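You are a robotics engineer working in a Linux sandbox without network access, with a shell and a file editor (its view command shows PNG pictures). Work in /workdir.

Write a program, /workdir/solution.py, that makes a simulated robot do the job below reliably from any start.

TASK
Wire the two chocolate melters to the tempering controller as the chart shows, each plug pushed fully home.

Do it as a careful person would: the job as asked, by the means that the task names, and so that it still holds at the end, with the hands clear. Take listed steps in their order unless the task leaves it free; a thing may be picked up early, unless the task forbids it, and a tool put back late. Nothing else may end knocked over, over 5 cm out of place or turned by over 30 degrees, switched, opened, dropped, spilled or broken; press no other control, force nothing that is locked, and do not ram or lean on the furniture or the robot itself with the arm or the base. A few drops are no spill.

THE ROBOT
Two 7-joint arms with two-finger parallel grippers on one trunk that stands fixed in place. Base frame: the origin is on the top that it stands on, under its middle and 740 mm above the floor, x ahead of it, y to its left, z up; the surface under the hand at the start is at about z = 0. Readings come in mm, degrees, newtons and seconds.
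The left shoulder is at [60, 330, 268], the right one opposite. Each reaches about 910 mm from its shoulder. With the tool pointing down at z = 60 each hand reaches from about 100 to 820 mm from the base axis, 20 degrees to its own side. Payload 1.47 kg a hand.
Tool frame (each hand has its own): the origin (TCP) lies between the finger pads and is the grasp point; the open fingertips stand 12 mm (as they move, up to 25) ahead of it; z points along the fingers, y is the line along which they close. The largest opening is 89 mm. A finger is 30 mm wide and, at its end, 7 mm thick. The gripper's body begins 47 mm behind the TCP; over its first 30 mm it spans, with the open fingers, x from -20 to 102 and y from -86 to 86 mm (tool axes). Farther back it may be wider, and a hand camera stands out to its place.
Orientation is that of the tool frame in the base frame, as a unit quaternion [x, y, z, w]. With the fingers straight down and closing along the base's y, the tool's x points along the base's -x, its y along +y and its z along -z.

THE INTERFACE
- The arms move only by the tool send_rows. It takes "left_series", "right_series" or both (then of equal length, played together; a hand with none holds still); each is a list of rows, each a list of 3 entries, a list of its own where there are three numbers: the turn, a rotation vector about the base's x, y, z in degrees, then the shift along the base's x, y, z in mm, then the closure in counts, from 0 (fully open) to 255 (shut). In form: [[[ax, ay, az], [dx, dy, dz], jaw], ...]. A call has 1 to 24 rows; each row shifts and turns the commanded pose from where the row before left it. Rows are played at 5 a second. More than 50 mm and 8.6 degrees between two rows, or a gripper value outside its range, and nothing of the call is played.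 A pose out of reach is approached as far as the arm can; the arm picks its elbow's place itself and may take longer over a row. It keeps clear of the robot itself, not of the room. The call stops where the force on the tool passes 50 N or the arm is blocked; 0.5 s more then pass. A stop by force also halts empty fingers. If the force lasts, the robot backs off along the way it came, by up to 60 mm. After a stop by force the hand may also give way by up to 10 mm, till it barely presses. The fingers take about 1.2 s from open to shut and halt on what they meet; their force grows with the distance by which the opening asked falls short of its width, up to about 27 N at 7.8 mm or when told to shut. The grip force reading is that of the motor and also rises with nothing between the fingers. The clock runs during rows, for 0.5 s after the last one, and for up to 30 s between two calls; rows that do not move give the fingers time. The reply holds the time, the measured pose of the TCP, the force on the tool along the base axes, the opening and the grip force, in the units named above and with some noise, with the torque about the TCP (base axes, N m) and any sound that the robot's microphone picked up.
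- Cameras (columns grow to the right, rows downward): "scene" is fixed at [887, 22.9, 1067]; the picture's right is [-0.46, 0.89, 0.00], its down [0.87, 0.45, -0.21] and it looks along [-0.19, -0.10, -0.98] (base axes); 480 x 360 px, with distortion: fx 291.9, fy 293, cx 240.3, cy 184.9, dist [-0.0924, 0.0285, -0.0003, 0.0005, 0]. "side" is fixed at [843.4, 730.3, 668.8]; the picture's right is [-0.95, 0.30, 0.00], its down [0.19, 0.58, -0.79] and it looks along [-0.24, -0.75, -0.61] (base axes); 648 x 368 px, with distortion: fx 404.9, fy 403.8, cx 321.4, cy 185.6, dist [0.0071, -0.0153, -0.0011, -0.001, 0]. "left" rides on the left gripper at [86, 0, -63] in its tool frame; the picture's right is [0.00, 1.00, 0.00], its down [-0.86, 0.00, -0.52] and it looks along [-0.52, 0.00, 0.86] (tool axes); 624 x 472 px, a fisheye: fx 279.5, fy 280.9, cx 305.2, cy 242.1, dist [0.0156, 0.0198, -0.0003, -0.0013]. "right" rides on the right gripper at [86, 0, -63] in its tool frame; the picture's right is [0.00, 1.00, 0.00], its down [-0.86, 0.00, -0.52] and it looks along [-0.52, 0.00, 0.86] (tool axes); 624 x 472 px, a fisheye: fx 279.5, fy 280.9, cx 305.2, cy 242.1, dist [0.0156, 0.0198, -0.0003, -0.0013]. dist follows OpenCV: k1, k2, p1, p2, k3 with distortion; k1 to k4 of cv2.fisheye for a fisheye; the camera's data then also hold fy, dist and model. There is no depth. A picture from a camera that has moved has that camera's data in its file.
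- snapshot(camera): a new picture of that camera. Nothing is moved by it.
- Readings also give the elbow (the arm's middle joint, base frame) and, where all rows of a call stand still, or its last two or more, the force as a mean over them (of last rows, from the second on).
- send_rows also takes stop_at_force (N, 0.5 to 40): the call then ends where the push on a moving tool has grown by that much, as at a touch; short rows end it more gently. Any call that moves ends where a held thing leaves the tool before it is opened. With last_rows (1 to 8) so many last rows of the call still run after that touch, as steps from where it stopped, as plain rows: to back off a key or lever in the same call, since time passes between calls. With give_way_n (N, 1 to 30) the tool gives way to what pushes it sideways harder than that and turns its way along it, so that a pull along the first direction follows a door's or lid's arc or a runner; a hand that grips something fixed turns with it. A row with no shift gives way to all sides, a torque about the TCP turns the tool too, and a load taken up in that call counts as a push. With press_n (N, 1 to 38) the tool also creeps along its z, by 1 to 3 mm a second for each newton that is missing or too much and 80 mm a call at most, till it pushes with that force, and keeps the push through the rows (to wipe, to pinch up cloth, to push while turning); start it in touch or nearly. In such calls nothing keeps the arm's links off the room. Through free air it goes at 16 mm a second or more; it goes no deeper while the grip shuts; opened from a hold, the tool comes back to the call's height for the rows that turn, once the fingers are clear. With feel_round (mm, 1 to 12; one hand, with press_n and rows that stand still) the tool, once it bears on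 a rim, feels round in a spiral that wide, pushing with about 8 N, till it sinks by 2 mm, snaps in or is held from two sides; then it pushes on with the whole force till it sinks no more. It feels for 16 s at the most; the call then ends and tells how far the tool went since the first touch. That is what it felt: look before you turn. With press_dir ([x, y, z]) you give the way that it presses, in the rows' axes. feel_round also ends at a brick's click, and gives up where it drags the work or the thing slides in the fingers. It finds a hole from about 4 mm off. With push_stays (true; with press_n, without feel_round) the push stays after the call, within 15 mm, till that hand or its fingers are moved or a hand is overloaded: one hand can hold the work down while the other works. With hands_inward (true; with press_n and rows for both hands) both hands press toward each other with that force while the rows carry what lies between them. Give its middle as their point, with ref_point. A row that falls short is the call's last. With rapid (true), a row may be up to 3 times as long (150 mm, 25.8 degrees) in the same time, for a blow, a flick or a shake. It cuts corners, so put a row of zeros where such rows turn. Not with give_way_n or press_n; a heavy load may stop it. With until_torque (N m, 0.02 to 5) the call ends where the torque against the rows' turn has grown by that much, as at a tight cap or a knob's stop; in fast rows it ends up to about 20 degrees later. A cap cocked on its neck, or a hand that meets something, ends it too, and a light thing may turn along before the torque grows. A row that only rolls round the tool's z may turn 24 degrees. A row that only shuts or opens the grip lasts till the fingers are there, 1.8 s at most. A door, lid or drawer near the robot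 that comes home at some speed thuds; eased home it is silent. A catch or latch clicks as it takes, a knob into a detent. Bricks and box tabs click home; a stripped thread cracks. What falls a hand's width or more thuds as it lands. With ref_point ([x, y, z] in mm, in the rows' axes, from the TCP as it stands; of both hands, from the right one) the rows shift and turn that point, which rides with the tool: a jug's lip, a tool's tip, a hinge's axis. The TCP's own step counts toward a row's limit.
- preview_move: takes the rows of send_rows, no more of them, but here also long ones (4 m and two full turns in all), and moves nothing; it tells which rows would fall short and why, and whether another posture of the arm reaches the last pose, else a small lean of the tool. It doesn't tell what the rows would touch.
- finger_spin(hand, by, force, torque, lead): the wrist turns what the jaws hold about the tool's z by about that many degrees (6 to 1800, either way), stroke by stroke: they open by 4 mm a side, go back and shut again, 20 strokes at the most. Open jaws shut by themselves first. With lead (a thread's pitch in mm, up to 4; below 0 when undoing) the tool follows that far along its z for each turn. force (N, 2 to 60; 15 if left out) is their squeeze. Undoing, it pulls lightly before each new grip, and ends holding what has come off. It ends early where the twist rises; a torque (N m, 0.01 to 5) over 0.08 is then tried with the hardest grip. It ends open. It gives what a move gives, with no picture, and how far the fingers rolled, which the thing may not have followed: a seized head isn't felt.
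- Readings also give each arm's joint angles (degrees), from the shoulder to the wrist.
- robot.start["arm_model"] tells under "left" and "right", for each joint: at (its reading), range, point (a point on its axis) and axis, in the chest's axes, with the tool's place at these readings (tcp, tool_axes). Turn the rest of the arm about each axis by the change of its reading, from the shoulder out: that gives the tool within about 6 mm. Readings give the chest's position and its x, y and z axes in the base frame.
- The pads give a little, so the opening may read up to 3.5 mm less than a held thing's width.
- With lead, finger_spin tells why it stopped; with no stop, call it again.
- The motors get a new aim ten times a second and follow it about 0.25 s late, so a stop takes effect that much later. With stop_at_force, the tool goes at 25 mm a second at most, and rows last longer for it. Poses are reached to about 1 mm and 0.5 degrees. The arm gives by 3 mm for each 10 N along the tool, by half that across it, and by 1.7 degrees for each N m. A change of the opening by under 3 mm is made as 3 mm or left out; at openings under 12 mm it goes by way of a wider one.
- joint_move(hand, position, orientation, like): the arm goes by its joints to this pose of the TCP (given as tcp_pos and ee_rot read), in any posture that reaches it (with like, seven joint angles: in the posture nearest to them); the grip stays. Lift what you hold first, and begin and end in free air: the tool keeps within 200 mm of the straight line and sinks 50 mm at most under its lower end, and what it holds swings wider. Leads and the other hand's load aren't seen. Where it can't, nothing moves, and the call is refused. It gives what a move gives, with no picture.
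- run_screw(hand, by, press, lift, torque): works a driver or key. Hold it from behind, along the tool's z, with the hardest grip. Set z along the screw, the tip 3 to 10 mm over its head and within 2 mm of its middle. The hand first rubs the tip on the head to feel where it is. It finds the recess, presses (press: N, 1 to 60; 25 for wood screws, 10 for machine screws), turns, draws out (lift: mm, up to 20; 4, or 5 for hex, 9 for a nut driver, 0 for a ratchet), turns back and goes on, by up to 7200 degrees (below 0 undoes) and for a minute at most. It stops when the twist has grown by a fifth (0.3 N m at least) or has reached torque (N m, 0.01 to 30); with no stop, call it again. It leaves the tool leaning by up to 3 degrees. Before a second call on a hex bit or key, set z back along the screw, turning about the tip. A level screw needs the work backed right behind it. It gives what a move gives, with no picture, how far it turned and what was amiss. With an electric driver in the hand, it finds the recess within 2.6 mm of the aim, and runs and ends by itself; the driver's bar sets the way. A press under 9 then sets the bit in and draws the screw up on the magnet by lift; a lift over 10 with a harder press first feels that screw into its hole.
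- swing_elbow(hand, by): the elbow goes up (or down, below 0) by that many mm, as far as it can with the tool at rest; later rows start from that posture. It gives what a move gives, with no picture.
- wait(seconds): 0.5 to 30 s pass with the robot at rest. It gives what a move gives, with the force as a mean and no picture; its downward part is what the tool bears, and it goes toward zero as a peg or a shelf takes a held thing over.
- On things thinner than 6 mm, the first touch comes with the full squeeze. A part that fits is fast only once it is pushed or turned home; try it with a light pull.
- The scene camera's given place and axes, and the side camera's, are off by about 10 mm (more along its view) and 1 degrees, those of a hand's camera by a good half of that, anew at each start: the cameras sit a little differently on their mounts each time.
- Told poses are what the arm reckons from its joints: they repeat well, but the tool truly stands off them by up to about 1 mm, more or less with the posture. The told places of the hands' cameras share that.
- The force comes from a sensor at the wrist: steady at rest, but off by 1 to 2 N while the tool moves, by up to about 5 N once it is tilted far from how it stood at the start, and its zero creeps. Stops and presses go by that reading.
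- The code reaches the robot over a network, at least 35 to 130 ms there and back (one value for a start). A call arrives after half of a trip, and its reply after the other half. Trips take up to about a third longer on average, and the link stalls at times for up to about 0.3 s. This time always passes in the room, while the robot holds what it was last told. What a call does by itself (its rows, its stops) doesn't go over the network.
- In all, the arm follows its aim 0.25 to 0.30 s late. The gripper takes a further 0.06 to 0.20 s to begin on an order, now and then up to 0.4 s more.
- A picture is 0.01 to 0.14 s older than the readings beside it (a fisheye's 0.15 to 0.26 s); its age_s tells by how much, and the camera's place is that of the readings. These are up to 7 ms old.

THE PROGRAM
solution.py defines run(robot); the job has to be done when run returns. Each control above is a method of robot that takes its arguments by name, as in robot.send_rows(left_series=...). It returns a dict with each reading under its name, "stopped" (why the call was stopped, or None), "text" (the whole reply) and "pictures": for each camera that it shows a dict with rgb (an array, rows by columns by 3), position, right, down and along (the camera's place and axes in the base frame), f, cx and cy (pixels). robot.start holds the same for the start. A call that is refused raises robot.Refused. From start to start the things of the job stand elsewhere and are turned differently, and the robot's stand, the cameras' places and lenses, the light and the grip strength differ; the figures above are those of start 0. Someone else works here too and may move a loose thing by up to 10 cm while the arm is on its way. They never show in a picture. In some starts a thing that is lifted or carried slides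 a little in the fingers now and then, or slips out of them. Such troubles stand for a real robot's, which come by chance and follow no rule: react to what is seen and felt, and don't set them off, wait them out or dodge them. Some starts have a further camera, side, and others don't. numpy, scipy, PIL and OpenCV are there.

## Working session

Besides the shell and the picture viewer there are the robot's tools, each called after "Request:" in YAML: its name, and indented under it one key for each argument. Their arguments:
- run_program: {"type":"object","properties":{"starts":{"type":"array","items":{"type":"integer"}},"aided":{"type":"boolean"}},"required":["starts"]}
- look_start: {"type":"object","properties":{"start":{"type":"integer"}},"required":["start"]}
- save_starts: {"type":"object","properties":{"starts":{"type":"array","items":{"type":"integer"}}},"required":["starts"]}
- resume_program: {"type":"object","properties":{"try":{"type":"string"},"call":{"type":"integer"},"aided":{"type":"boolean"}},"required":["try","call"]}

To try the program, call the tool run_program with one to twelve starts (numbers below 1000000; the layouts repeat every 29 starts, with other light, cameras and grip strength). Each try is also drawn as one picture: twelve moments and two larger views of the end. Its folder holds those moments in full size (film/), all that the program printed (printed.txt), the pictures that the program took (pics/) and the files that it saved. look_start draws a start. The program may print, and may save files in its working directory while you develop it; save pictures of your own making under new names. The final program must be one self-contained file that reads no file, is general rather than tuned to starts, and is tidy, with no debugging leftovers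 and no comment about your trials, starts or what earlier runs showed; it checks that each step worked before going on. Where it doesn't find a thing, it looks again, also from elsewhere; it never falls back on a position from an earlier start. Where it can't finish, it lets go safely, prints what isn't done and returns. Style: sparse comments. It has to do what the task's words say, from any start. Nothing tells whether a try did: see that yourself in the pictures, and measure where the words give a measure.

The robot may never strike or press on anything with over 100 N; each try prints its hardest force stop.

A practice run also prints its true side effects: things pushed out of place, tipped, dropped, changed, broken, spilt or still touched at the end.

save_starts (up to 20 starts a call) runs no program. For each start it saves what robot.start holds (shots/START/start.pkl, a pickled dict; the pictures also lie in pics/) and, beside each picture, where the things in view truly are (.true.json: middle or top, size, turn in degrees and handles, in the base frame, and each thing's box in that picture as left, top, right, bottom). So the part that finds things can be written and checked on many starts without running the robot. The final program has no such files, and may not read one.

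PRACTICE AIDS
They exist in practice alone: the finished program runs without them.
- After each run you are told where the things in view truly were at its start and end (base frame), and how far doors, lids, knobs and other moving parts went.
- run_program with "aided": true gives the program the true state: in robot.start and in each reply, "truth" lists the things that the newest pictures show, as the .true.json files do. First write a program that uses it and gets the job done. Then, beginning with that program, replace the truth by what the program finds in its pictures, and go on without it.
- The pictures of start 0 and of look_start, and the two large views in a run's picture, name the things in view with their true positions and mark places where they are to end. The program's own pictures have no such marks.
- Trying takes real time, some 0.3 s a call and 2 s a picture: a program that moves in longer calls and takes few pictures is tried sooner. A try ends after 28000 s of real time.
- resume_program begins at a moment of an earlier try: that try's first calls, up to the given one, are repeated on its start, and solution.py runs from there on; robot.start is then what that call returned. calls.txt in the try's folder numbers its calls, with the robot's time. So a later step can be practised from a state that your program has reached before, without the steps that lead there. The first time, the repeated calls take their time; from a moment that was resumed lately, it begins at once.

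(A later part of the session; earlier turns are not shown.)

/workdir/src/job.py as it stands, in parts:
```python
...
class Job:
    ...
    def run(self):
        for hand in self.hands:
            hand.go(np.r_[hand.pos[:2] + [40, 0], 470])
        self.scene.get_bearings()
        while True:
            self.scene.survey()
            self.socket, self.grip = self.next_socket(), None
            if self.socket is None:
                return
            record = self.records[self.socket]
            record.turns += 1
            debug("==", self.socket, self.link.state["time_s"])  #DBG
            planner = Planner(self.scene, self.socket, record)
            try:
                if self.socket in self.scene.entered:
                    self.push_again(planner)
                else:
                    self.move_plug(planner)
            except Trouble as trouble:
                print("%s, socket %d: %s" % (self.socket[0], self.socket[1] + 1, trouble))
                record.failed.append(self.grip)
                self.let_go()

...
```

```bash
cd /workdir; sed -n 272,320p src/job.py; cat src/head.py; grep -h "^END" runs/02[2568]_*/debug.txt runs/021_*/debug.txt 2>/dev/null; grep -n "MOST_TURNS" src/*.py; diff <(cat src_027/job.py) src/job.py | head -150
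```

```text
        """Straight to the socket if that has room; else to a spot from which it has, or at least nearer to one.
        A plug that hangs in the air, or that may be the other lead's, is laid elsewhere first."""
        @functools.cache
        def onward_gap(spot):
            onward = self.insertion(spot, cords)
            return onward.gap if onward else 0

        direct = self.insertion(plug, cords)
        certain = not (plug.raised or plug.colour in self.scene.unclear) or len(self.laid) > 2
        if direct and certain and direct.gap > GOOD_GAP - 4 * len(self.laid):
            return direct
        spots = self.spots(cords)
        plan = (self.shift(plug, cords, spots[:120], GOOD_GAP, lambda spot: onward_gap(spot) > GOOD_GAP + 3) or direct
                or self.shift(plug, cords, spots[:120], LEAST_GAP, lambda spot: onward_gap(spot) > LEAST_GAP + 3))
        goal = None if plan else next((spot for spot in spots[:300] if onward_gap(spot) > LEAST_GAP + 3), None)
        if goal:
            away = {spot: np.linalg.norm(spot.at(0) - goal.at(0)) + 30 * spot.crowding(cords, 30)
                    for spot in spots if spot.pose[2] == goal.pose[2]}
            farthest = 0.7 * np.linalg.norm(plug.at(0) - goal.at(0))
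            nearer = [spot for spot in sorted(away, key=away.get) if away[spot] < farthest]
            plan = self.shift(plug, cords, nearer, GOOD_GAP) or self.shift(plug, cords, nearer, LEAST_GAP)
        return plan or self.drag(plug, cords)

    def slide(self, grip, plug, cords, end):
        """Where to slide the gripped plug first, out from under other cords, and its way from there to `end`."""
        def cost(offset):
            met = np.any([grip.meets(cords - offset * share, plug) for share in np.linspace(0, 1, 5)], 0)
            return plug.moved(offset).crowding(cords, 14) + met.sum() / 2 + np.linalg.norm(offset) / 15

        hand = grip.hand
        offsets = place(grid(np.arange(-60, 46, 15), np.arange(-45, 46, 15), [0]).reshape(-1, 3), [0, 0, plug.pose[2]])
        for offset in sorted(offsets, key=cost):
            slid = plug.moved(offset)
            low, onward = [grip.pose(plug), grip.lifted(slid, plug.height + 5)], self.carry(grip, slid, end)
            if (onward and self.room.hand_gap(low, grip.tip(plug)) > 3
                    and len(hand.follow(hand.q[None], low + onward, hand.room_gap)[0])):
                return slid, onward
        return plug, self.carry(grip, plug, end) or [grip.lifted(plug), end]


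# ---------------------------------------------------------------- the job

class Job:
    def __init__(self, robot):
        self.link, self.room = Link(robot), Room()
        self.hands = left, right = [Hand(self.link, self.room, side) for side in ("left", "right")]
        left.other, right.other = right, left
        self.scene = Scene(self.hands, self.room)
        self.records = collections.defaultdict(Record)
"""Wire the melters to the controller: one hand holds a box down while the other pushes a plug home."""
import collections
import contextlib
import functools
import itertools
from dataclasses import dataclass, field, replace

import cv2
import numpy as np
from scipy import ndimage
from scipy.optimize import least_squares
from scipy.spatial.distance import cdist
from scipy.spatial.transform import Rotation

END home 8 tries 11 failed 1 calls 545 t 1039.8 real 1983
END home 8 tries 10 failed 1 calls 531 t 1033.6 real 1924
END home 8 tries 13 failed 2 calls 588 t 1082.4 real 2054
END home 8 tries 9 failed 0 calls 558 t 1058.3 real 1903
END home 8 tries 24 failed 2 calls 908 t 1944.6 real 4111
END home 8 tries 16 failed 3 calls 733 t 1382.0 real 2644
END home 8 tries 11 failed 2 calls 548 t 1035.9 real 1934
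END home 8 tries 13 failed 2 calls 597 t 1106.5 real 2009
END home 8 tries 11 failed 1 calls 529 t 1004.4 real 1822
END home 8 tries 11 failed 1 calls 546 t 1071.1 real 1960
END home 8 tries 12 failed 1 calls 573 t 1058.3 real 1926
END home 8 tries 12 failed 2 calls 605 t 1164.9 real 2084
END home 8 tries 9 failed 0 calls 558 t 980.5 real 2119
END home 8 tries 15 failed 6 calls 645 t 1174.2 real 2715
END home 8 tries 13 failed 0 calls 688 t 1323.3 real 2793
END home 8 tries 12 failed 1 calls 589 t 1093.9 real 2357
END home 8 tries 11 failed 1 calls 539 t 979.8 real 2182
END home 8 tries 12 failed 1 calls 624 t 1128.4 real 2515
END home 8 tries 13 failed 2 calls 637 t 1260.1 real 2698
END home 8 tries 18 failed 4 calls 921 t 1866.2 real 4202
END home 7 tries 29 failed 19 calls 936 t 1725.7 real 3721
END home 8 tries 11 failed 3 calls 657 t 1242.8 real 2768
END home 8 tries 13 failed 4 calls 607 t 1186.8 real 2668
END home 8 tries 17 failed 4 calls 928 t 1832.3 real 4027
END home 8 tries 15 failed 4 calls 683 t 1341.8 real 3145
END home 8 tries 11 failed 0 calls 697 t 1383.6 real 2899
END home 8 tries 10 failed 1 calls 547 t 987.6 real 2462
END home 8 tries 21 failed 3 calls 812 t 1546.7 real 3589
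END home 8 tries 17 failed 2 calls 750 t 1375.7 real 3476
END home 8 tries 11 failed 0 calls 629 t 1168.9 real 3039
END home 8 tries 14 failed 4 calls 656 t 1213.5 real 3110
END home 8 tries 9 failed 0 calls 491 t 892.3 real 2356
END home 8 tries 11 failed 0 calls 618 t 1234.5 real 2952
END home 8 tries 11 failed 0 calls 643 t 1201.0 real 2954
src/geo.py:21:MOST_TURNS = 18
src/job.py:367:                  if socket not in scene.home & scene.entered and self.records[socket].turns < MOST_TURNS
15c15
<         tips = plug.height - PLUGS[plug.colour]["radius"] + 1.3
---
>         tips = 1.3 + (plug.raised if self.back <= TAIL else 0)
196c196
<         return mate not in self.scene.entered or span < 0.7 * (CORD_LENGTH + TAIL - used)
---
>         return mate not in self.scene.entered or span < 0.67 * (CORD_LENGTH + TAIL - used)
264c264
<             pull = [(p, R), (p + offset, R)]
---
>             pull = [(p, R), (p + offset - plug.raised * (grip.back <= TAIL) * UP, R)]
272c272,273
<         """Straight to the socket if that has room; else to a spot from which it has, or at least nearer to one."""
---
>         """Straight to the socket if that has room; else to a spot from which it has, or at least nearer to one.
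>         A plug that hangs in the air, or that may be the other lead's, is laid elsewhere first."""
279c280,281
<         if direct and direct.gap > GOOD_GAP - 4 * len(self.laid):
---
>         certain = not (plug.raised or plug.colour in self.scene.unclear) or len(self.laid) > 2
>         if direct and certain and direct.gap > GOOD_GAP - 4 * len(self.laid):
351c353
<             loop = block([*ends.mean(0)[:2], yaw], [0, 0, 0], [CORD_LENGTH / 2 - 0.57 * radius, radius, 99])
---
>             loop = block([*ends.mean(0)[:2], yaw], [0, 0, 0], [0.48 * CORD_LENGTH - 0.57 * radius, radius, 99])
374c376
<             scene.plugs[self.socket] = scene.look_down_on(plug)
---
>             scene.plugs[self.socket] = scene.look_again(scene.go_over(plug.at(BODY), 190), plug)
391a394
>             scene.plugs[self.socket] = plug.moved(hand.pos - grip.pose(plug)[0], grip.back)
409c412
<         over = (end[0] + (CARRY_Z - plug.height) * UP, end[1]) if end else planner.way_in(grip)[0]
---
>         over = (end[0] + (CARRY_Z - PLUGS[plug.colour]["radius"]) * UP, end[1]) if end else planner.way_in(grip)[0]
465c468
<         spots = [Plug(plug.colour, pose, plug.height) for pose in np.linspace(here, plug.pose, 12)[2:]]
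---
>         spots = [Plug(plug.colour, pose, plug.height - plug.raised) for pose in np.linspace(here, plug.pose, 12)[2:]]
```

```bash
cd /workdir; cat src/see.py
```

```text
# ---------------------------------------------------------------- the chart

def on_chart(along, drop):
    along, drop = np.broadcast_arrays(along, drop)
    lean = np.radians(CHART_LEAN)
    return np.stack([drop * np.sin(lean) - 63, along, 379 - drop * np.cos(lean)], -1)


def socket_colour(socket):
    return BOXES[socket[0]]["colours"][socket[1]]


def find_chart(views, guess=None):
    """Pose of the chart from its row of coloured dots, and how well it fits."""
    def score(poses):
        total = 0
        for socket, along in CHART_DOTS.items():
            line = on_chart(along + np.array([-2, 2, -2, 2, 0, 0]), CHART_DOT_DROP + np.array([-3, -3, 3, 3, 18, 34]))
            beside = on_chart(along + np.array([-13, 13, 0, 0]), CHART_DOT_DROP + np.array([0, 0, -12, -20]))
            for view in views:
                total = total + (view.tint(socket_colour(socket), place(line, poses)).mean(-1)
                                 - view.tint(socket_colour(socket), place(beside, poses)).mean(-1))
        return total / len(CHART_DOTS) / len(views)

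    if guess is None:
        poses = grid(np.arange(110, 380, 8), np.arange(-300, 301, 7), np.arange(-56, 57, 4)).reshape(-1, 3)
        guesses = poses[np.argsort(-score(poses))[:12]]
    else:
        guesses = [guess]
    return max((climb(score, pose, np.array([4, 4, 1.6]), 3) for pose in guesses), key=lambda found: found[1])


def read_chart(views, guess):
    """The pairs of sockets that the chart's lines join, and the strength of the faintest line."""
    poses = [find_chart([view], guess)[0] for view in views]

    def line(a, b):
        share = np.linspace(0, 1, 16)
        depths = np.arange(30, 130, 2.0)[:, None]
        u, w = CHART_DOTS[a], CHART_DOTS[b]
        path = np.hstack([on_chart(u, CHART_DOT_DROP + depths * share), on_chart(w, CHART_DOT_DROP + depths * share),
                          on_chart(u + (w - u) * np.linspace(0, 1, 40), CHART_DOT_DROP + depths)])
        near = path + grid([0], [-3, 0, 3], [-3, 0, 3]).reshape(-1, 1, 1, 3)
        tints = [view.tint(socket_colour(a), place(near, pose)).max(0) for view, pose in zip(views, poses)]
        return np.percentile(tints, 12, axis=-1).max()

    wiring, faintest = [], np.inf
    for colour in PLUGS:
        sockets = [socket for socket in CHART_DOTS if socket_colour(socket) == colour]
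        melters = [socket for socket in sockets if socket[0] != "controller"]
        ways = [list(zip(melters, order)) for order in itertools.permutations(sorted(set(sockets) - set(melters)))]
        strengths = [min(line(a, b) for a, b in way) for way in ways]
        wiring += ways[int(np.argmax(strengths))]
        faintest = min(faintest, max(strengths) - min(strengths))
    return wiring, faintest


# ---------------------------------------------------------------- the boxes

def socket_point(name, index):
    return np.array([BOXES[name]["depth"], BOXES[name]["sockets"][index], SOCKET_Z], float)


def box_block(name, pose):
    box = BOXES[name]
    return block(pose, [0, 0, box["height"] / 2], [box["depth"], box["width"], box["height"] / 2])


def face_circle(radius, degrees):
    angles = np.radians(degrees)
    return np.stack([0 * angles, np.cos(angles), np.sin(angles)], -1) * np.asarray(radius)[..., None]


def ring_strength(view, colour, centres):
    """Colour on the upper part of an upright ring, which no plug hides, against the colour round it."""
    on = view.tint(colour, centres[..., None, :] + face_circle(8.5, np.arange(-15, 200, 30)))
    off = view.tint(colour, centres[..., None, :] + face_circle(18.0, np.arange(0, 181, 30)))
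    return np.sort(on, -1)[..., :5].mean(-1) - off.mean(-1)


def find_boxes(views, known=None):
    """Rough poses of the boxes from their rows of coloured rings; those that are not seen are left out."""
    cells = grid(np.arange(380, 720, 2.0), np.arange(-620, 620, 2.0), [SOCKET_Z])[:, :, 0]
    maps = {colour: ndimage.maximum_filter(np.max([ring_strength(view, colour, cells) for view in views], 0), 3)
            for colour in PLUGS}
    maps = {colour: ndimage.uniform_filter(strength, 3) for colour, strength in maps.items()}
    found = {}
    for name, box in BOXES.items():
        best = (RING_SEEN, None)
        for yaw in np.arange(-44, 45, 2.0):
            steps = [np.rint(heading(yaw + 90)[:2] * (u - box["sockets"][0]) / 2).astype(int) for u in box["sockets"]]
            rings = np.array([np.roll(maps[c], -step, (0, 1)) for c, step in zip(box["colours"], steps)])
            score = (rings.mean(0) + rings.min(0)) / 2
            middles = cells[..., :2] - place(socket_point(name, 0), [0, 0, yaw])[:2]
            if known:
                score = score * (np.linalg.norm(middles - known[name][:2], axis=-1) < 140)
            cell = np.unravel_index(score.argmax(), score.shape)
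            if score[cell] > best[0]:
                best = score[cell], np.r_[middles[cell], yaw]
        if best[1] is not None:
            found[name] = best[1]
            for index, colour in enumerate(box["colours"]):
                maps[colour][np.linalg.norm(cells - place(socket_point(name, index), best[1]), axis=-1) < 30] = 0
    if not known and len(found) == 3:
        found = name_melters(views, found)
    return found


def name_melters(views, found):
    """The melter with the darker face is the dark one."""
    def brightness(name):
        spots = place(socket_point(name, 0) + grid([0], [-22, 22, 30], [-15, 0])[0].reshape(-1, 3), found[name])
        view = min(views, key=lambda v: np.linalg.norm(v.pos - spots[0]))
        return np.median(view.colours(spots))

    names = ["dark melter", "white melter"]
    named = {new: np.r_[place(socket_point(old, 0) - socket_point(new, 0), found[old])[:2], found[old][2]]
             for old, new in zip(sorted(names, key=brightness), names)}
    return {**found, **named}


def find_ring(view, colour, centre, yaw, reach):
    """The middle of a socket's ring in the picture, looked for within `reach` of a point; None if not clear."""
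    steps = np.arange(-reach, reach + 1, 1.5)
    centres = place(grid([0], steps, steps)[0] + [0, 0, centre[2]], [*centre[:2], yaw])
    strength = ndimage.uniform_filter(ring_strength(view, colour, centres), 3)
    if strength.max() < RING_SEEN or not view.sees(centre):
        return None
    centre = centres[np.unravel_index(strength.argmax(), strength.shape)]
    angles, radii = np.arange(0, 360, 6), np.arange(5, 21, 0.25)
    for _ in range(3):
        spokes = place(face_circle(radii, angles[:, None]), [0, 0, yaw]) + centre
        rgb = view.colours(spokes)
        inner = np.median(rgb[:30, (radii > 7) & (radii < 10)].reshape(-1, 3), 0)
        outer = np.median(rgb[:, (radii > 16) & (radii < 19)].reshape(-1, 3), 0)
        share = (rgb - outer) @ (inner - outer) / (np.sum((inner - outer) ** 2) + 1)
        edge = []
        for angle, s in zip(angles, share):
            hits = np.nonzero((s[10:-11] >= 0.5) & (s[11:-10] < 0.5))[0] + 10
            if len(hits) and abs(s[hits[0] - 10] - 1) < 0.35 and abs(s[hits[0] + 10]) < 0.3:
                i = hits[0]
                edge.append(face_circle(radii[i] + 0.25 * (s[i] - 0.5) / (s[i] - s[i + 1]), angle)[1:])
        if len(edge) < 22:
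            return None
        fit = least_squares(lambda x: np.r_[np.linalg.norm(edge - x[:2], axis=1) - x[2], x[2] - RING_RADIUS],
                            [0, 0, RING_RADIUS], loss="cauchy", f_scale=0.4)
        centre = centre + place([0, *fit.x[:2]], [0, 0, yaw])
    good = abs(fit.x[2] - RING_RADIUS) < 1.3 and np.median(np.abs(fit.fun)) < 0.6
    return view.project(centre) if good else None


def sight_rings(views, poses, reach):
    sightings = []
    for view, (name, pose) in itertools.product(views, poses.items()):
        for index, colour in enumerate(BOXES[name]["colours"]):
            centre = place(socket_point(name, index), pose)
            sight = view.pos - centre
            if np.linalg.norm(sight) < 430 and sight @ heading(pose[2]) > 0.25 * np.linalg.norm(sight):
                pixel = find_ring(view, colour, centre, pose[2], reach)
                if pixel is not None:
                    sightings.append((view, name, index, pixel))
    return sightings


def adjust(sightings, poses, cameras=()):
    """Fit the boxes' poses to the sightings of their rings, and the mounts of `cameras` (lists of views) too."""
    start = np.r_[np.ravel(list(poses.values())), np.zeros(6 * len(cameras))]
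    slack = np.r_[np.tile([40, 40, 8], len(poses)), np.tile([20, 20, 20, 2, 2, 2], len(cameras))]

    def unpack(x):
        mounts = x[3 * len(poses):].reshape(-1, 6)
        for views, mount in zip(cameras, mounts):
            for view in views:
                view.set_mount(mount)
        return dict(zip(poses, x[:3 * len(poses)].reshape(-1, 3))), mounts

    def errors(x):
        now = unpack(x)[0]
        return np.concatenate([view.project(place(socket_point(name, index), now[name])) - pixel
                               for view, name, index, pixel in sightings] + [(x - start) / slack])

    fit = least_squares(errors, least_squares(errors, start, loss="soft_l1").x, loss="cauchy", f_scale=1.0)
    return *unpack(fit.x), np.linalg.norm(fit.fun[:2 * len(sightings)].reshape(-1, 2), axis=1)


# ---------------------------------------------------------------- the leads

@dataclass(eq=False)
class Plug:
    """`pose` is that of the body's front, with x running back toward the cord."""
    colour: str
    pose: np.ndarray
    height: float
    quality: float = 1.0
    cord: np.ndarray = None     # its way from the tail on, in steps of 6 mm

    raised = property(lambda self: self.height - PLUGS[self.colour]["radius"])

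    def at(self, back):
        return place(np.multiply.outer(back, [1.0, 0, 0]) + self.height * UP, self.pose)

    def distance(self, points, front=0.0, rear=TAIL - 8):
        """From a stretch of the plug's axis, seen from above."""
        x, y, _ = np.moveaxis(place(points - self.at(0), [0, 0, -self.pose[2]]), -1, 0)
        return np.hypot(x - np.clip(x, front, rear), y)

    def crowding(self, cords, berth):
        """How much of other cords lies within `berth` of the plug and the beginning of its own cord."""
        return np.maximum(1 - self.distance(cords, -PLUGS[self.colour]["pin"], TAIL + 25) / berth, 0).sum()

    def along(self, back):
        """The point of the plug or its cord so far from the front, and the heading there."""
        if back <= TAIL:
            return self.at(back), self.pose[2]
        before, point, after = self.cord[int((back - TAIL) / 6) + np.array([-2, 0, 2])]
        return point, bearing(after - before)

    def moved(self, vec, back=0.0):
        """Where the plug comes to lie when a point of it, or of its cord, is pulled along the table."""
        if back <= TAIL:
            return Plug(self.colour, self.pose + [*vec[:2], 0], self.height)
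        line = (self.along(back)[0] + vec - self.at(0))[:2]
        share = 1 - back / np.linalg.norm(line)
        return Plug(self.colour, np.r_[self.pose[:2] + share * line, bearing(line)], self.height) if share > 0 else self


def fit_plug(view, colour, pose, height, step, rounds):
    """Fit the outline of a level plug to the picture."""
    r = PLUGS[colour]["radius"]
    sight = place(view.pos - [*pose[:2], height], [0, 0, -pose[2]])
    toward = sight * [0, 1, 1] / np.linalg.norm(sight[1:])
    across, back = np.cross([1, 0, 0], toward), np.array([1.0, 0, 0])
    band = max(1.2, 1.3 * np.linalg.norm(sight) / view.pic["f"])
    flanks = [(s * back + side * r * across, side * across) for s in (5, 9, 13, 17, 21, 24) for side in (-1, 1)]
    front = [(r * (np.sign(sight[0]) * np.cos(a) * toward + np.sin(a) * across), -back) for a in np.linspace(-1, 1, 7)]
    edge, outward = np.moveaxis(np.array(flanks + front), 1, 0)
    inside = np.vstack([edge - band * outward, np.outer([12, 20, 31, 35, 39, 43], back)]) + height * UP
    outside = np.vstack([edge + band * outward, np.outer([-5, -7, -9, -11, -13, -15], back) + front[3][0]])

    def score(poses):
        return (view.lead(colour, place(inside, poses)).mean(-1)
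                - view.lead(colour, place(outside + height * UP, poses)).mean(-1))

    return climb(score, pose, np.array([step, step, 2.5 * step]), rounds)


def refit_plug(view, colour, pose, z):
    """The plug that lies near a guess; its quality is low for a mere tangle of cords."""
    r = PLUGS[colour]["radius"]
    pose, contrast = fit_plug(view, colour, pose, z, 1.4, 4)
    plug = Plug(colour, np.r_[pose[:2], wrap(pose[2])], z)
    body = view.lead(colour, place(grid(np.arange(3, BODY - 2), np.linspace(-0.6, 0.6, 5) * r, [z]), pose))
    ahead = view.lead(colour, place(grid(np.arange(-16, -5), np.linspace(-1, 1, 9) * r, [z]), pose)).max(1).mean()
    level = max(0.6, np.percentile(body, 90))
    plug.quality = contrast / level * (body > 0.55 * level).mean() * (1 - 0.35 * ahead)
    return plug


def find_plugs(view, colour, blocks, centre, reach):
    """Plugs that lie on the table within `reach` of a point, clear of the blocks."""
    r, steps = PLUGS[colour]["radius"], np.arange(-reach, reach, 1.0)
    cells = grid(centre[0] + steps, centre[1] + steps, [r])[:, :, 0]
    top = view.lead(colour, cells) * view.sees(cells) * (cells[..., 0] > 330)
    top *= np.linalg.norm(cells[..., :2] - centre[:2], axis=-1) < reach
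    solid = top > np.maximum(0.6 * ndimage.maximum_filter(top, 15), 0.4)
    thickness = ndimage.distance_transform_edt(ndimage.binary_closing(solid, np.ones((3, 3))))
    thickness = ndimage.gaussian_filter(thickness, 1.0)
    thick = thickness > 0.6 * r
    cells, thickness = cells[thick], thickness[thick] * ~view.hidden(cells[thick], blocks)
    plugs = []
    while thickness.any():
        middle = cells[thickness.argmax()]
        thickness[np.linalg.norm(cells - middle, axis=-1) < 11] = 0
        guesses = [np.r_[(middle - heading(yaw) * 14)[:2], yaw] for yaw in range(-180, 180, 24)]
        pose = max((fit_plug(view, colour, guess, r, 2.4, 1) for guess in guesses), key=lambda fit: fit[1])[0]
        plug = refit_plug(view, colour, pose, r)
        if plug.quality > PLUG_SEEN and view.sees(plug.at(np.array([-8, TAIL + 8]))).all():
            plugs.append(plug)
            thickness[plug.distance(cells) < r + 1] = 0
    return distinct(plugs)


def find_height(plug, view, views):
    """A plug that one view shows, at the height that the other views give it: it may hang on a cord."""
    def support(height):
        pose = plug.pose + [*(view.onto_level(middle, height) - middle)[:2], 0]
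        return np.mean([fit_plug(other, plug.colour, pose, height, 0.7, 1)[1] for other in others]), height, pose

    middle = plug.at(BODY / 2)
    others = [other for other in views if other is not view and other.sees_past_fingers(middle)]
    others = sorted(others, key=lambda other: np.linalg.norm(other.pos - middle))[:3]
    on_table = support(plug.height)[0] if others else 1
    if on_table > 0.5:
        return plug
    best, height, pose = max(map(support, plug.height + np.arange(8, 48, 2)), key=lambda found: found[0])
    return refit_plug(view, plug.colour, pose, height) if best > max(0.45, on_table + 0.2) else plug


def distinct(plugs, merit=lambda plug: plug.quality):
    kept = []
    for plug in sorted(plugs, key=merit, reverse=True):
        if all(other.distance(plug.at(BODY / 2)) > 7 for other in kept):
            kept.append(plug)
    return kept


def trace_cord(view, plug, length):
    """Beam search along a cord from its plug. Yields the length so far, and the cost and path of each try."""
    ends = view.onto_level(plug.at(np.array([TAIL - 6, TAIL])), CORD_Z)
    paths, yaws = ends[None, 1:], np.arctan2(*(ends[1] - ends[0])[1::-1])[None]
    costs, bends = np.zeros(1), np.zeros(1)
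    turns = np.radians([-30, -22, -15, -9, -4, 0, 4, 9, 15, 22, 30])
    # a cord may also run on under one of the other colour
    image = np.maximum(view.leads[plug.colour], np.minimum(sum(view.leads.values()), 0.55))
    for done in range(6, length, 6):
        old, bend = np.repeat(np.arange(len(costs)), len(turns)), np.tile(turns, len(costs))
        yaws = yaws[old] + bend
        step = 6 * np.c_[np.cos(yaws), np.sin(yaws), 0 * yaws]
        points = paths[old, -1] + step
        colour = (view.sample(image, points) + view.sample(image, points - step / 2)) / 2
        miss = np.where(view.sees(points), np.clip(1 - colour / 0.8, 0, 1) ** 2, 0.5)
        costs = costs[old] + 2 * miss + 8 * bend ** 2 + 3 * (bend - bends[old]) ** 2
        order = np.argsort(costs)
        keys = np.rint(np.c_[points[:, :2] / 1.5, yaws / 0.15])[order] @ [1e7, 1e3, 1]
        keep = order[np.sort(np.unique(keys, return_index=True)[1])[:500]]
        paths = np.concatenate([paths[old[keep]], points[keep, None]], 1)
        yaws, bends, costs = yaws[keep], bend[keep], costs[keep]
        yield done, costs, paths


def cord_length(view, path, first, last):
    """The true length of a cord seen along a path between two plugs; from a raised plug it sags to the table."""
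    sag = np.cos(np.minimum(np.linspace(0, 3, len(path)), np.pi / 2))[:, None] ** 2
    points = view.onto_level(path, CORD_Z + 1.1 * (first.raised * sag + last.raised * sag[::-1]))
    return np.linalg.norm(np.diff(points, axis=0), axis=1).sum()


def links(view, plug, others):
    """For each of the others: how poorly the picture shows a cord of the right length to it, and that cord's way."""
    tails = [view.onto_level(other.at(np.array([TAIL + 6, TAIL])), CORD_Z) for other in others]
    for done, costs, paths in trace_cord(view, plug, int(CORD_LENGTH) + 100):
        if done <= 130:
            best = [(NO_LINK, paths[costs.argmin()])] * len(others)
            continue
        for k, tail in enumerate(tails):
            totals = costs + (np.linalg.norm(paths[:, -2:] - tail, axis=-1) ** 2).mean(1) / 25
            path = np.vstack([paths[totals.argmin(), :-1], tail[1]])
            total = totals.min() + 8 * np.log1p(((cord_length(view, path, plug, others[k]) - CORD_LENGTH) / 14) ** 2)
            if total < best[k][0]:
                best[k] = total, path
    return best


def lead_points(views, colour, blocks):
    """Points on the leads of a colour, each from the view most nearly above it; the other views give its height."""
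    steps, heights, found = np.arange(-330, 331, 2.0), np.arange(CORD_Z, 64, 1.5), []
    for k, view in enumerate(views):
        spots = grid(view.pos[0] + steps, view.pos[1] + steps, [CORD_Z]).reshape(-1, 3)
        spots = spots[view.sees_past_fingers(spots) & (view.lead(colour, spots) > 0.45) & (spots[:, 0] > 400)]
        columns = view.onto_level(spots[~view.hidden(spots, blocks)], heights[:, None, None])
        support = sum(other.lead(colour, columns) * other.sees_past_fingers(columns) for other in views)
        points = columns[(support - heights[:, None] / 300).argmax(0), np.arange(columns.shape[1])]
        ranges = [np.linalg.norm((points - other.pos)[:, :2], axis=1) + 999 * ~other.sees_past_fingers(points)
                  for other in views]
        found.append(points[np.argmin(ranges, 0) == k])
    return np.vstack(found)


def split_cords(views, plug, mate, blocks):
    """The way of a plug's own cord, as far as it can be followed, and points on all the rest of the leads."""
    near = sorted(views, key=lambda view: np.linalg.norm((view.pos - plug.at(TAIL))[:2]))[:4]
    _, cord, view = min((links(view, plug, [mate or plug])[0] + (view,) for view in near), key=lambda link: link[0])
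    cord = cord[:42]
    lost = ndimage.maximum_filter1d(view.lead(plug.colour, cord), 5) < 0.4
    cord = cord[:max(lost.argmax() - 2, 1)] if lost.any() else cord
    clouds = {colour: lead_points(views, colour, blocks) for colour in PLUGS}
    points = np.vstack([clouds.pop(plug.colour), cord[0]])
    astray = cdist(view.onto_level(points, CORD_Z), cord)
    body = plug.distance(view.onto_level(points, plug.height), 2, TAIL - 4) < PLUGS[plug.colour]["radius"] + 3.5
    heights = ndimage.uniform_filter1d(ndimage.median_filter(points[astray.argmin(0), 2], 9), 5)
    return view.onto_level(cord, heights[:, None]), np.vstack([points[~body & (astray.min(1) > 6.5)], *clouds.values()])


def standing_out(view, seat):
    """How far a plug stands out of its socket, by the step at the rear of its body; endless if there is none."""
    r = PLUGS[seat.colour]["radius"]
    sight = place(view.pos - seat.at(BODY), [0, 0, -seat.pose[2]]) * [0, 1, 1]
    toward = sight / np.linalg.norm(sight)
    across = np.cross([1, 0, 0], toward)
    backs, sides = np.arange(BODY - 12, BODY + 24, 0.5), np.arange(-r - 4, r + 4.1, 0.5)
    points = np.multiply.outer(backs, [1, 0, 0])[:, None] + np.outer(sides, across) - 0.5 * r * toward
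    tints = view.tint(seat.colour, place(points + seat.height * UP, seat.pose))
    tints = tints - tints[:, [0, -1]].min(1, keepdims=True)
    core = np.percentile(tints[:14], 75)
    if core < BODY_SEEN:
        return np.inf
    widths = 0.5 * np.clip((tints / core - 0.3) / 0.4, 0, 1).sum(1)
    body = np.median(widths[:14])
    if not 1.5 * r < body < 2.6 * r or widths[14:].min() > 0.82 * body:
        return np.inf
    return backs[14 + np.argmax(widths[14:] < 0.82 * body)] - BODY
```

```bash
cd /workdir; sed -n 1,40p src/geo.py; python3 - <<'E'
import re
s=open('src/job.py').read()
s=s.replace("""            if self.socket is None:
                return
""","""            if self.socket is None or sum(record.turns for record in self.records.values()) == TURNS_IN_ALL:
                return
""")
open('src/job.py','w').write(s)
g=open('src/geo.py').read()
g=g.replace("MOST_TURNS = 18\n","MOST_TURNS, TURNS_IN_ALL = 18, 45\n")
open('src/geo.py','w').write(g)
E
bash mk.sh final; python3 -m py_compile solution.py && echo ok; awk 'length>120' solution.py | wc -l; grep -nE "debug|truth|open\(" solution.py; python3 -m pyflakes solution.py 2>&1 | head; wc -l solution.py; cp solution.py keep_final_030.py; cp -r src src_030
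```

```text
# ---------------------------------------------------------------- the things, in mm

SOCKET_Z, RING_RADIUS = 45.0, 12.15
# all from the box's middle: sockets along the face, the face, the sides, and the back rim that a hand may press on
MELTER = dict(colours=("red", "yellow"), depth=80, width=95, rim=66, height=129)
BOXES = {"controller": dict(sockets=(-78, -26, 26, 78), colours=("red", "red", "yellow", "yellow"),
                            depth=70, width=110, rim=45, height=103),
         "dark melter": dict(MELTER, sockets=(12, 64)),
         "white melter": dict(MELTER, sockets=(-64, -12))}
PLUGS = {"red": dict(radius=7.5, pin=9.5, cord=4.5), "yellow": dict(radius=6.25, pin=14.0, cord=3.5)}
BODY, TAIL, CORD_LENGTH, CORD_Z = 28.0, 38.0, 404.0, 3.0
CHART_LEAN, CHART_DOT_DROP = 20.0, 123.0
# the sockets as the chart draws them, and how far from its middle
CHART_DOTS = {("dark melter", 0): -171, ("dark melter", 1): -121, ("controller", 0): -67, ("controller", 1): -23,
              ("controller", 2): 21, ("controller", 3): 63, ("white melter", 0): 119, ("white melter", 1): 168}
RING_SEEN, PLUG_SEEN, BODY_SEEN, CHART_SEEN, LINE_SEEN = 0.17, 0.35, 0.18, 0.2, 0.08
NO_LINK, CLEAR_PAIRING, HOME_WITHIN = 30.0, 4.0, 4.5
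WALL_DISTANCE, LEAST_GAP, GOOD_GAP = 620.0, 7.0, 15.0
FINGER_REACH, FINGER_HALF_WIDTH = 25.0, 15.0
CARRY_Z, CLEAR_Z = 68.0, 215.0
MOST_TURNS = 18
HOLD_FORCE, SEATING_PUSH, FULL_PUSH = 33.0, 20.0, 44.0      # newtons
UP = np.array([0.0, 0.0, 1.0])


# ---------------------------------------------------------------- geometry

def turn(vec):
    return Rotation.from_rotvec(vec).as_matrix()


def turn_between(R0, R1):
    return Rotation.from_matrix(R1 @ np.swapaxes(R0, -1, -2)).as_rotvec()


def tool_down(yaw, lean=0.0, roll=0.0):
    """Fingers down, camera toward `yaw`; lean tips the wrist to the camera's side, roll to the right of it."""
    return Rotation.from_euler("ZYX", [yaw, lean, 180 + roll], degrees=True).as_matrix()


ok
0
python3.13: No module named pyflakes
1795 solution.py
```

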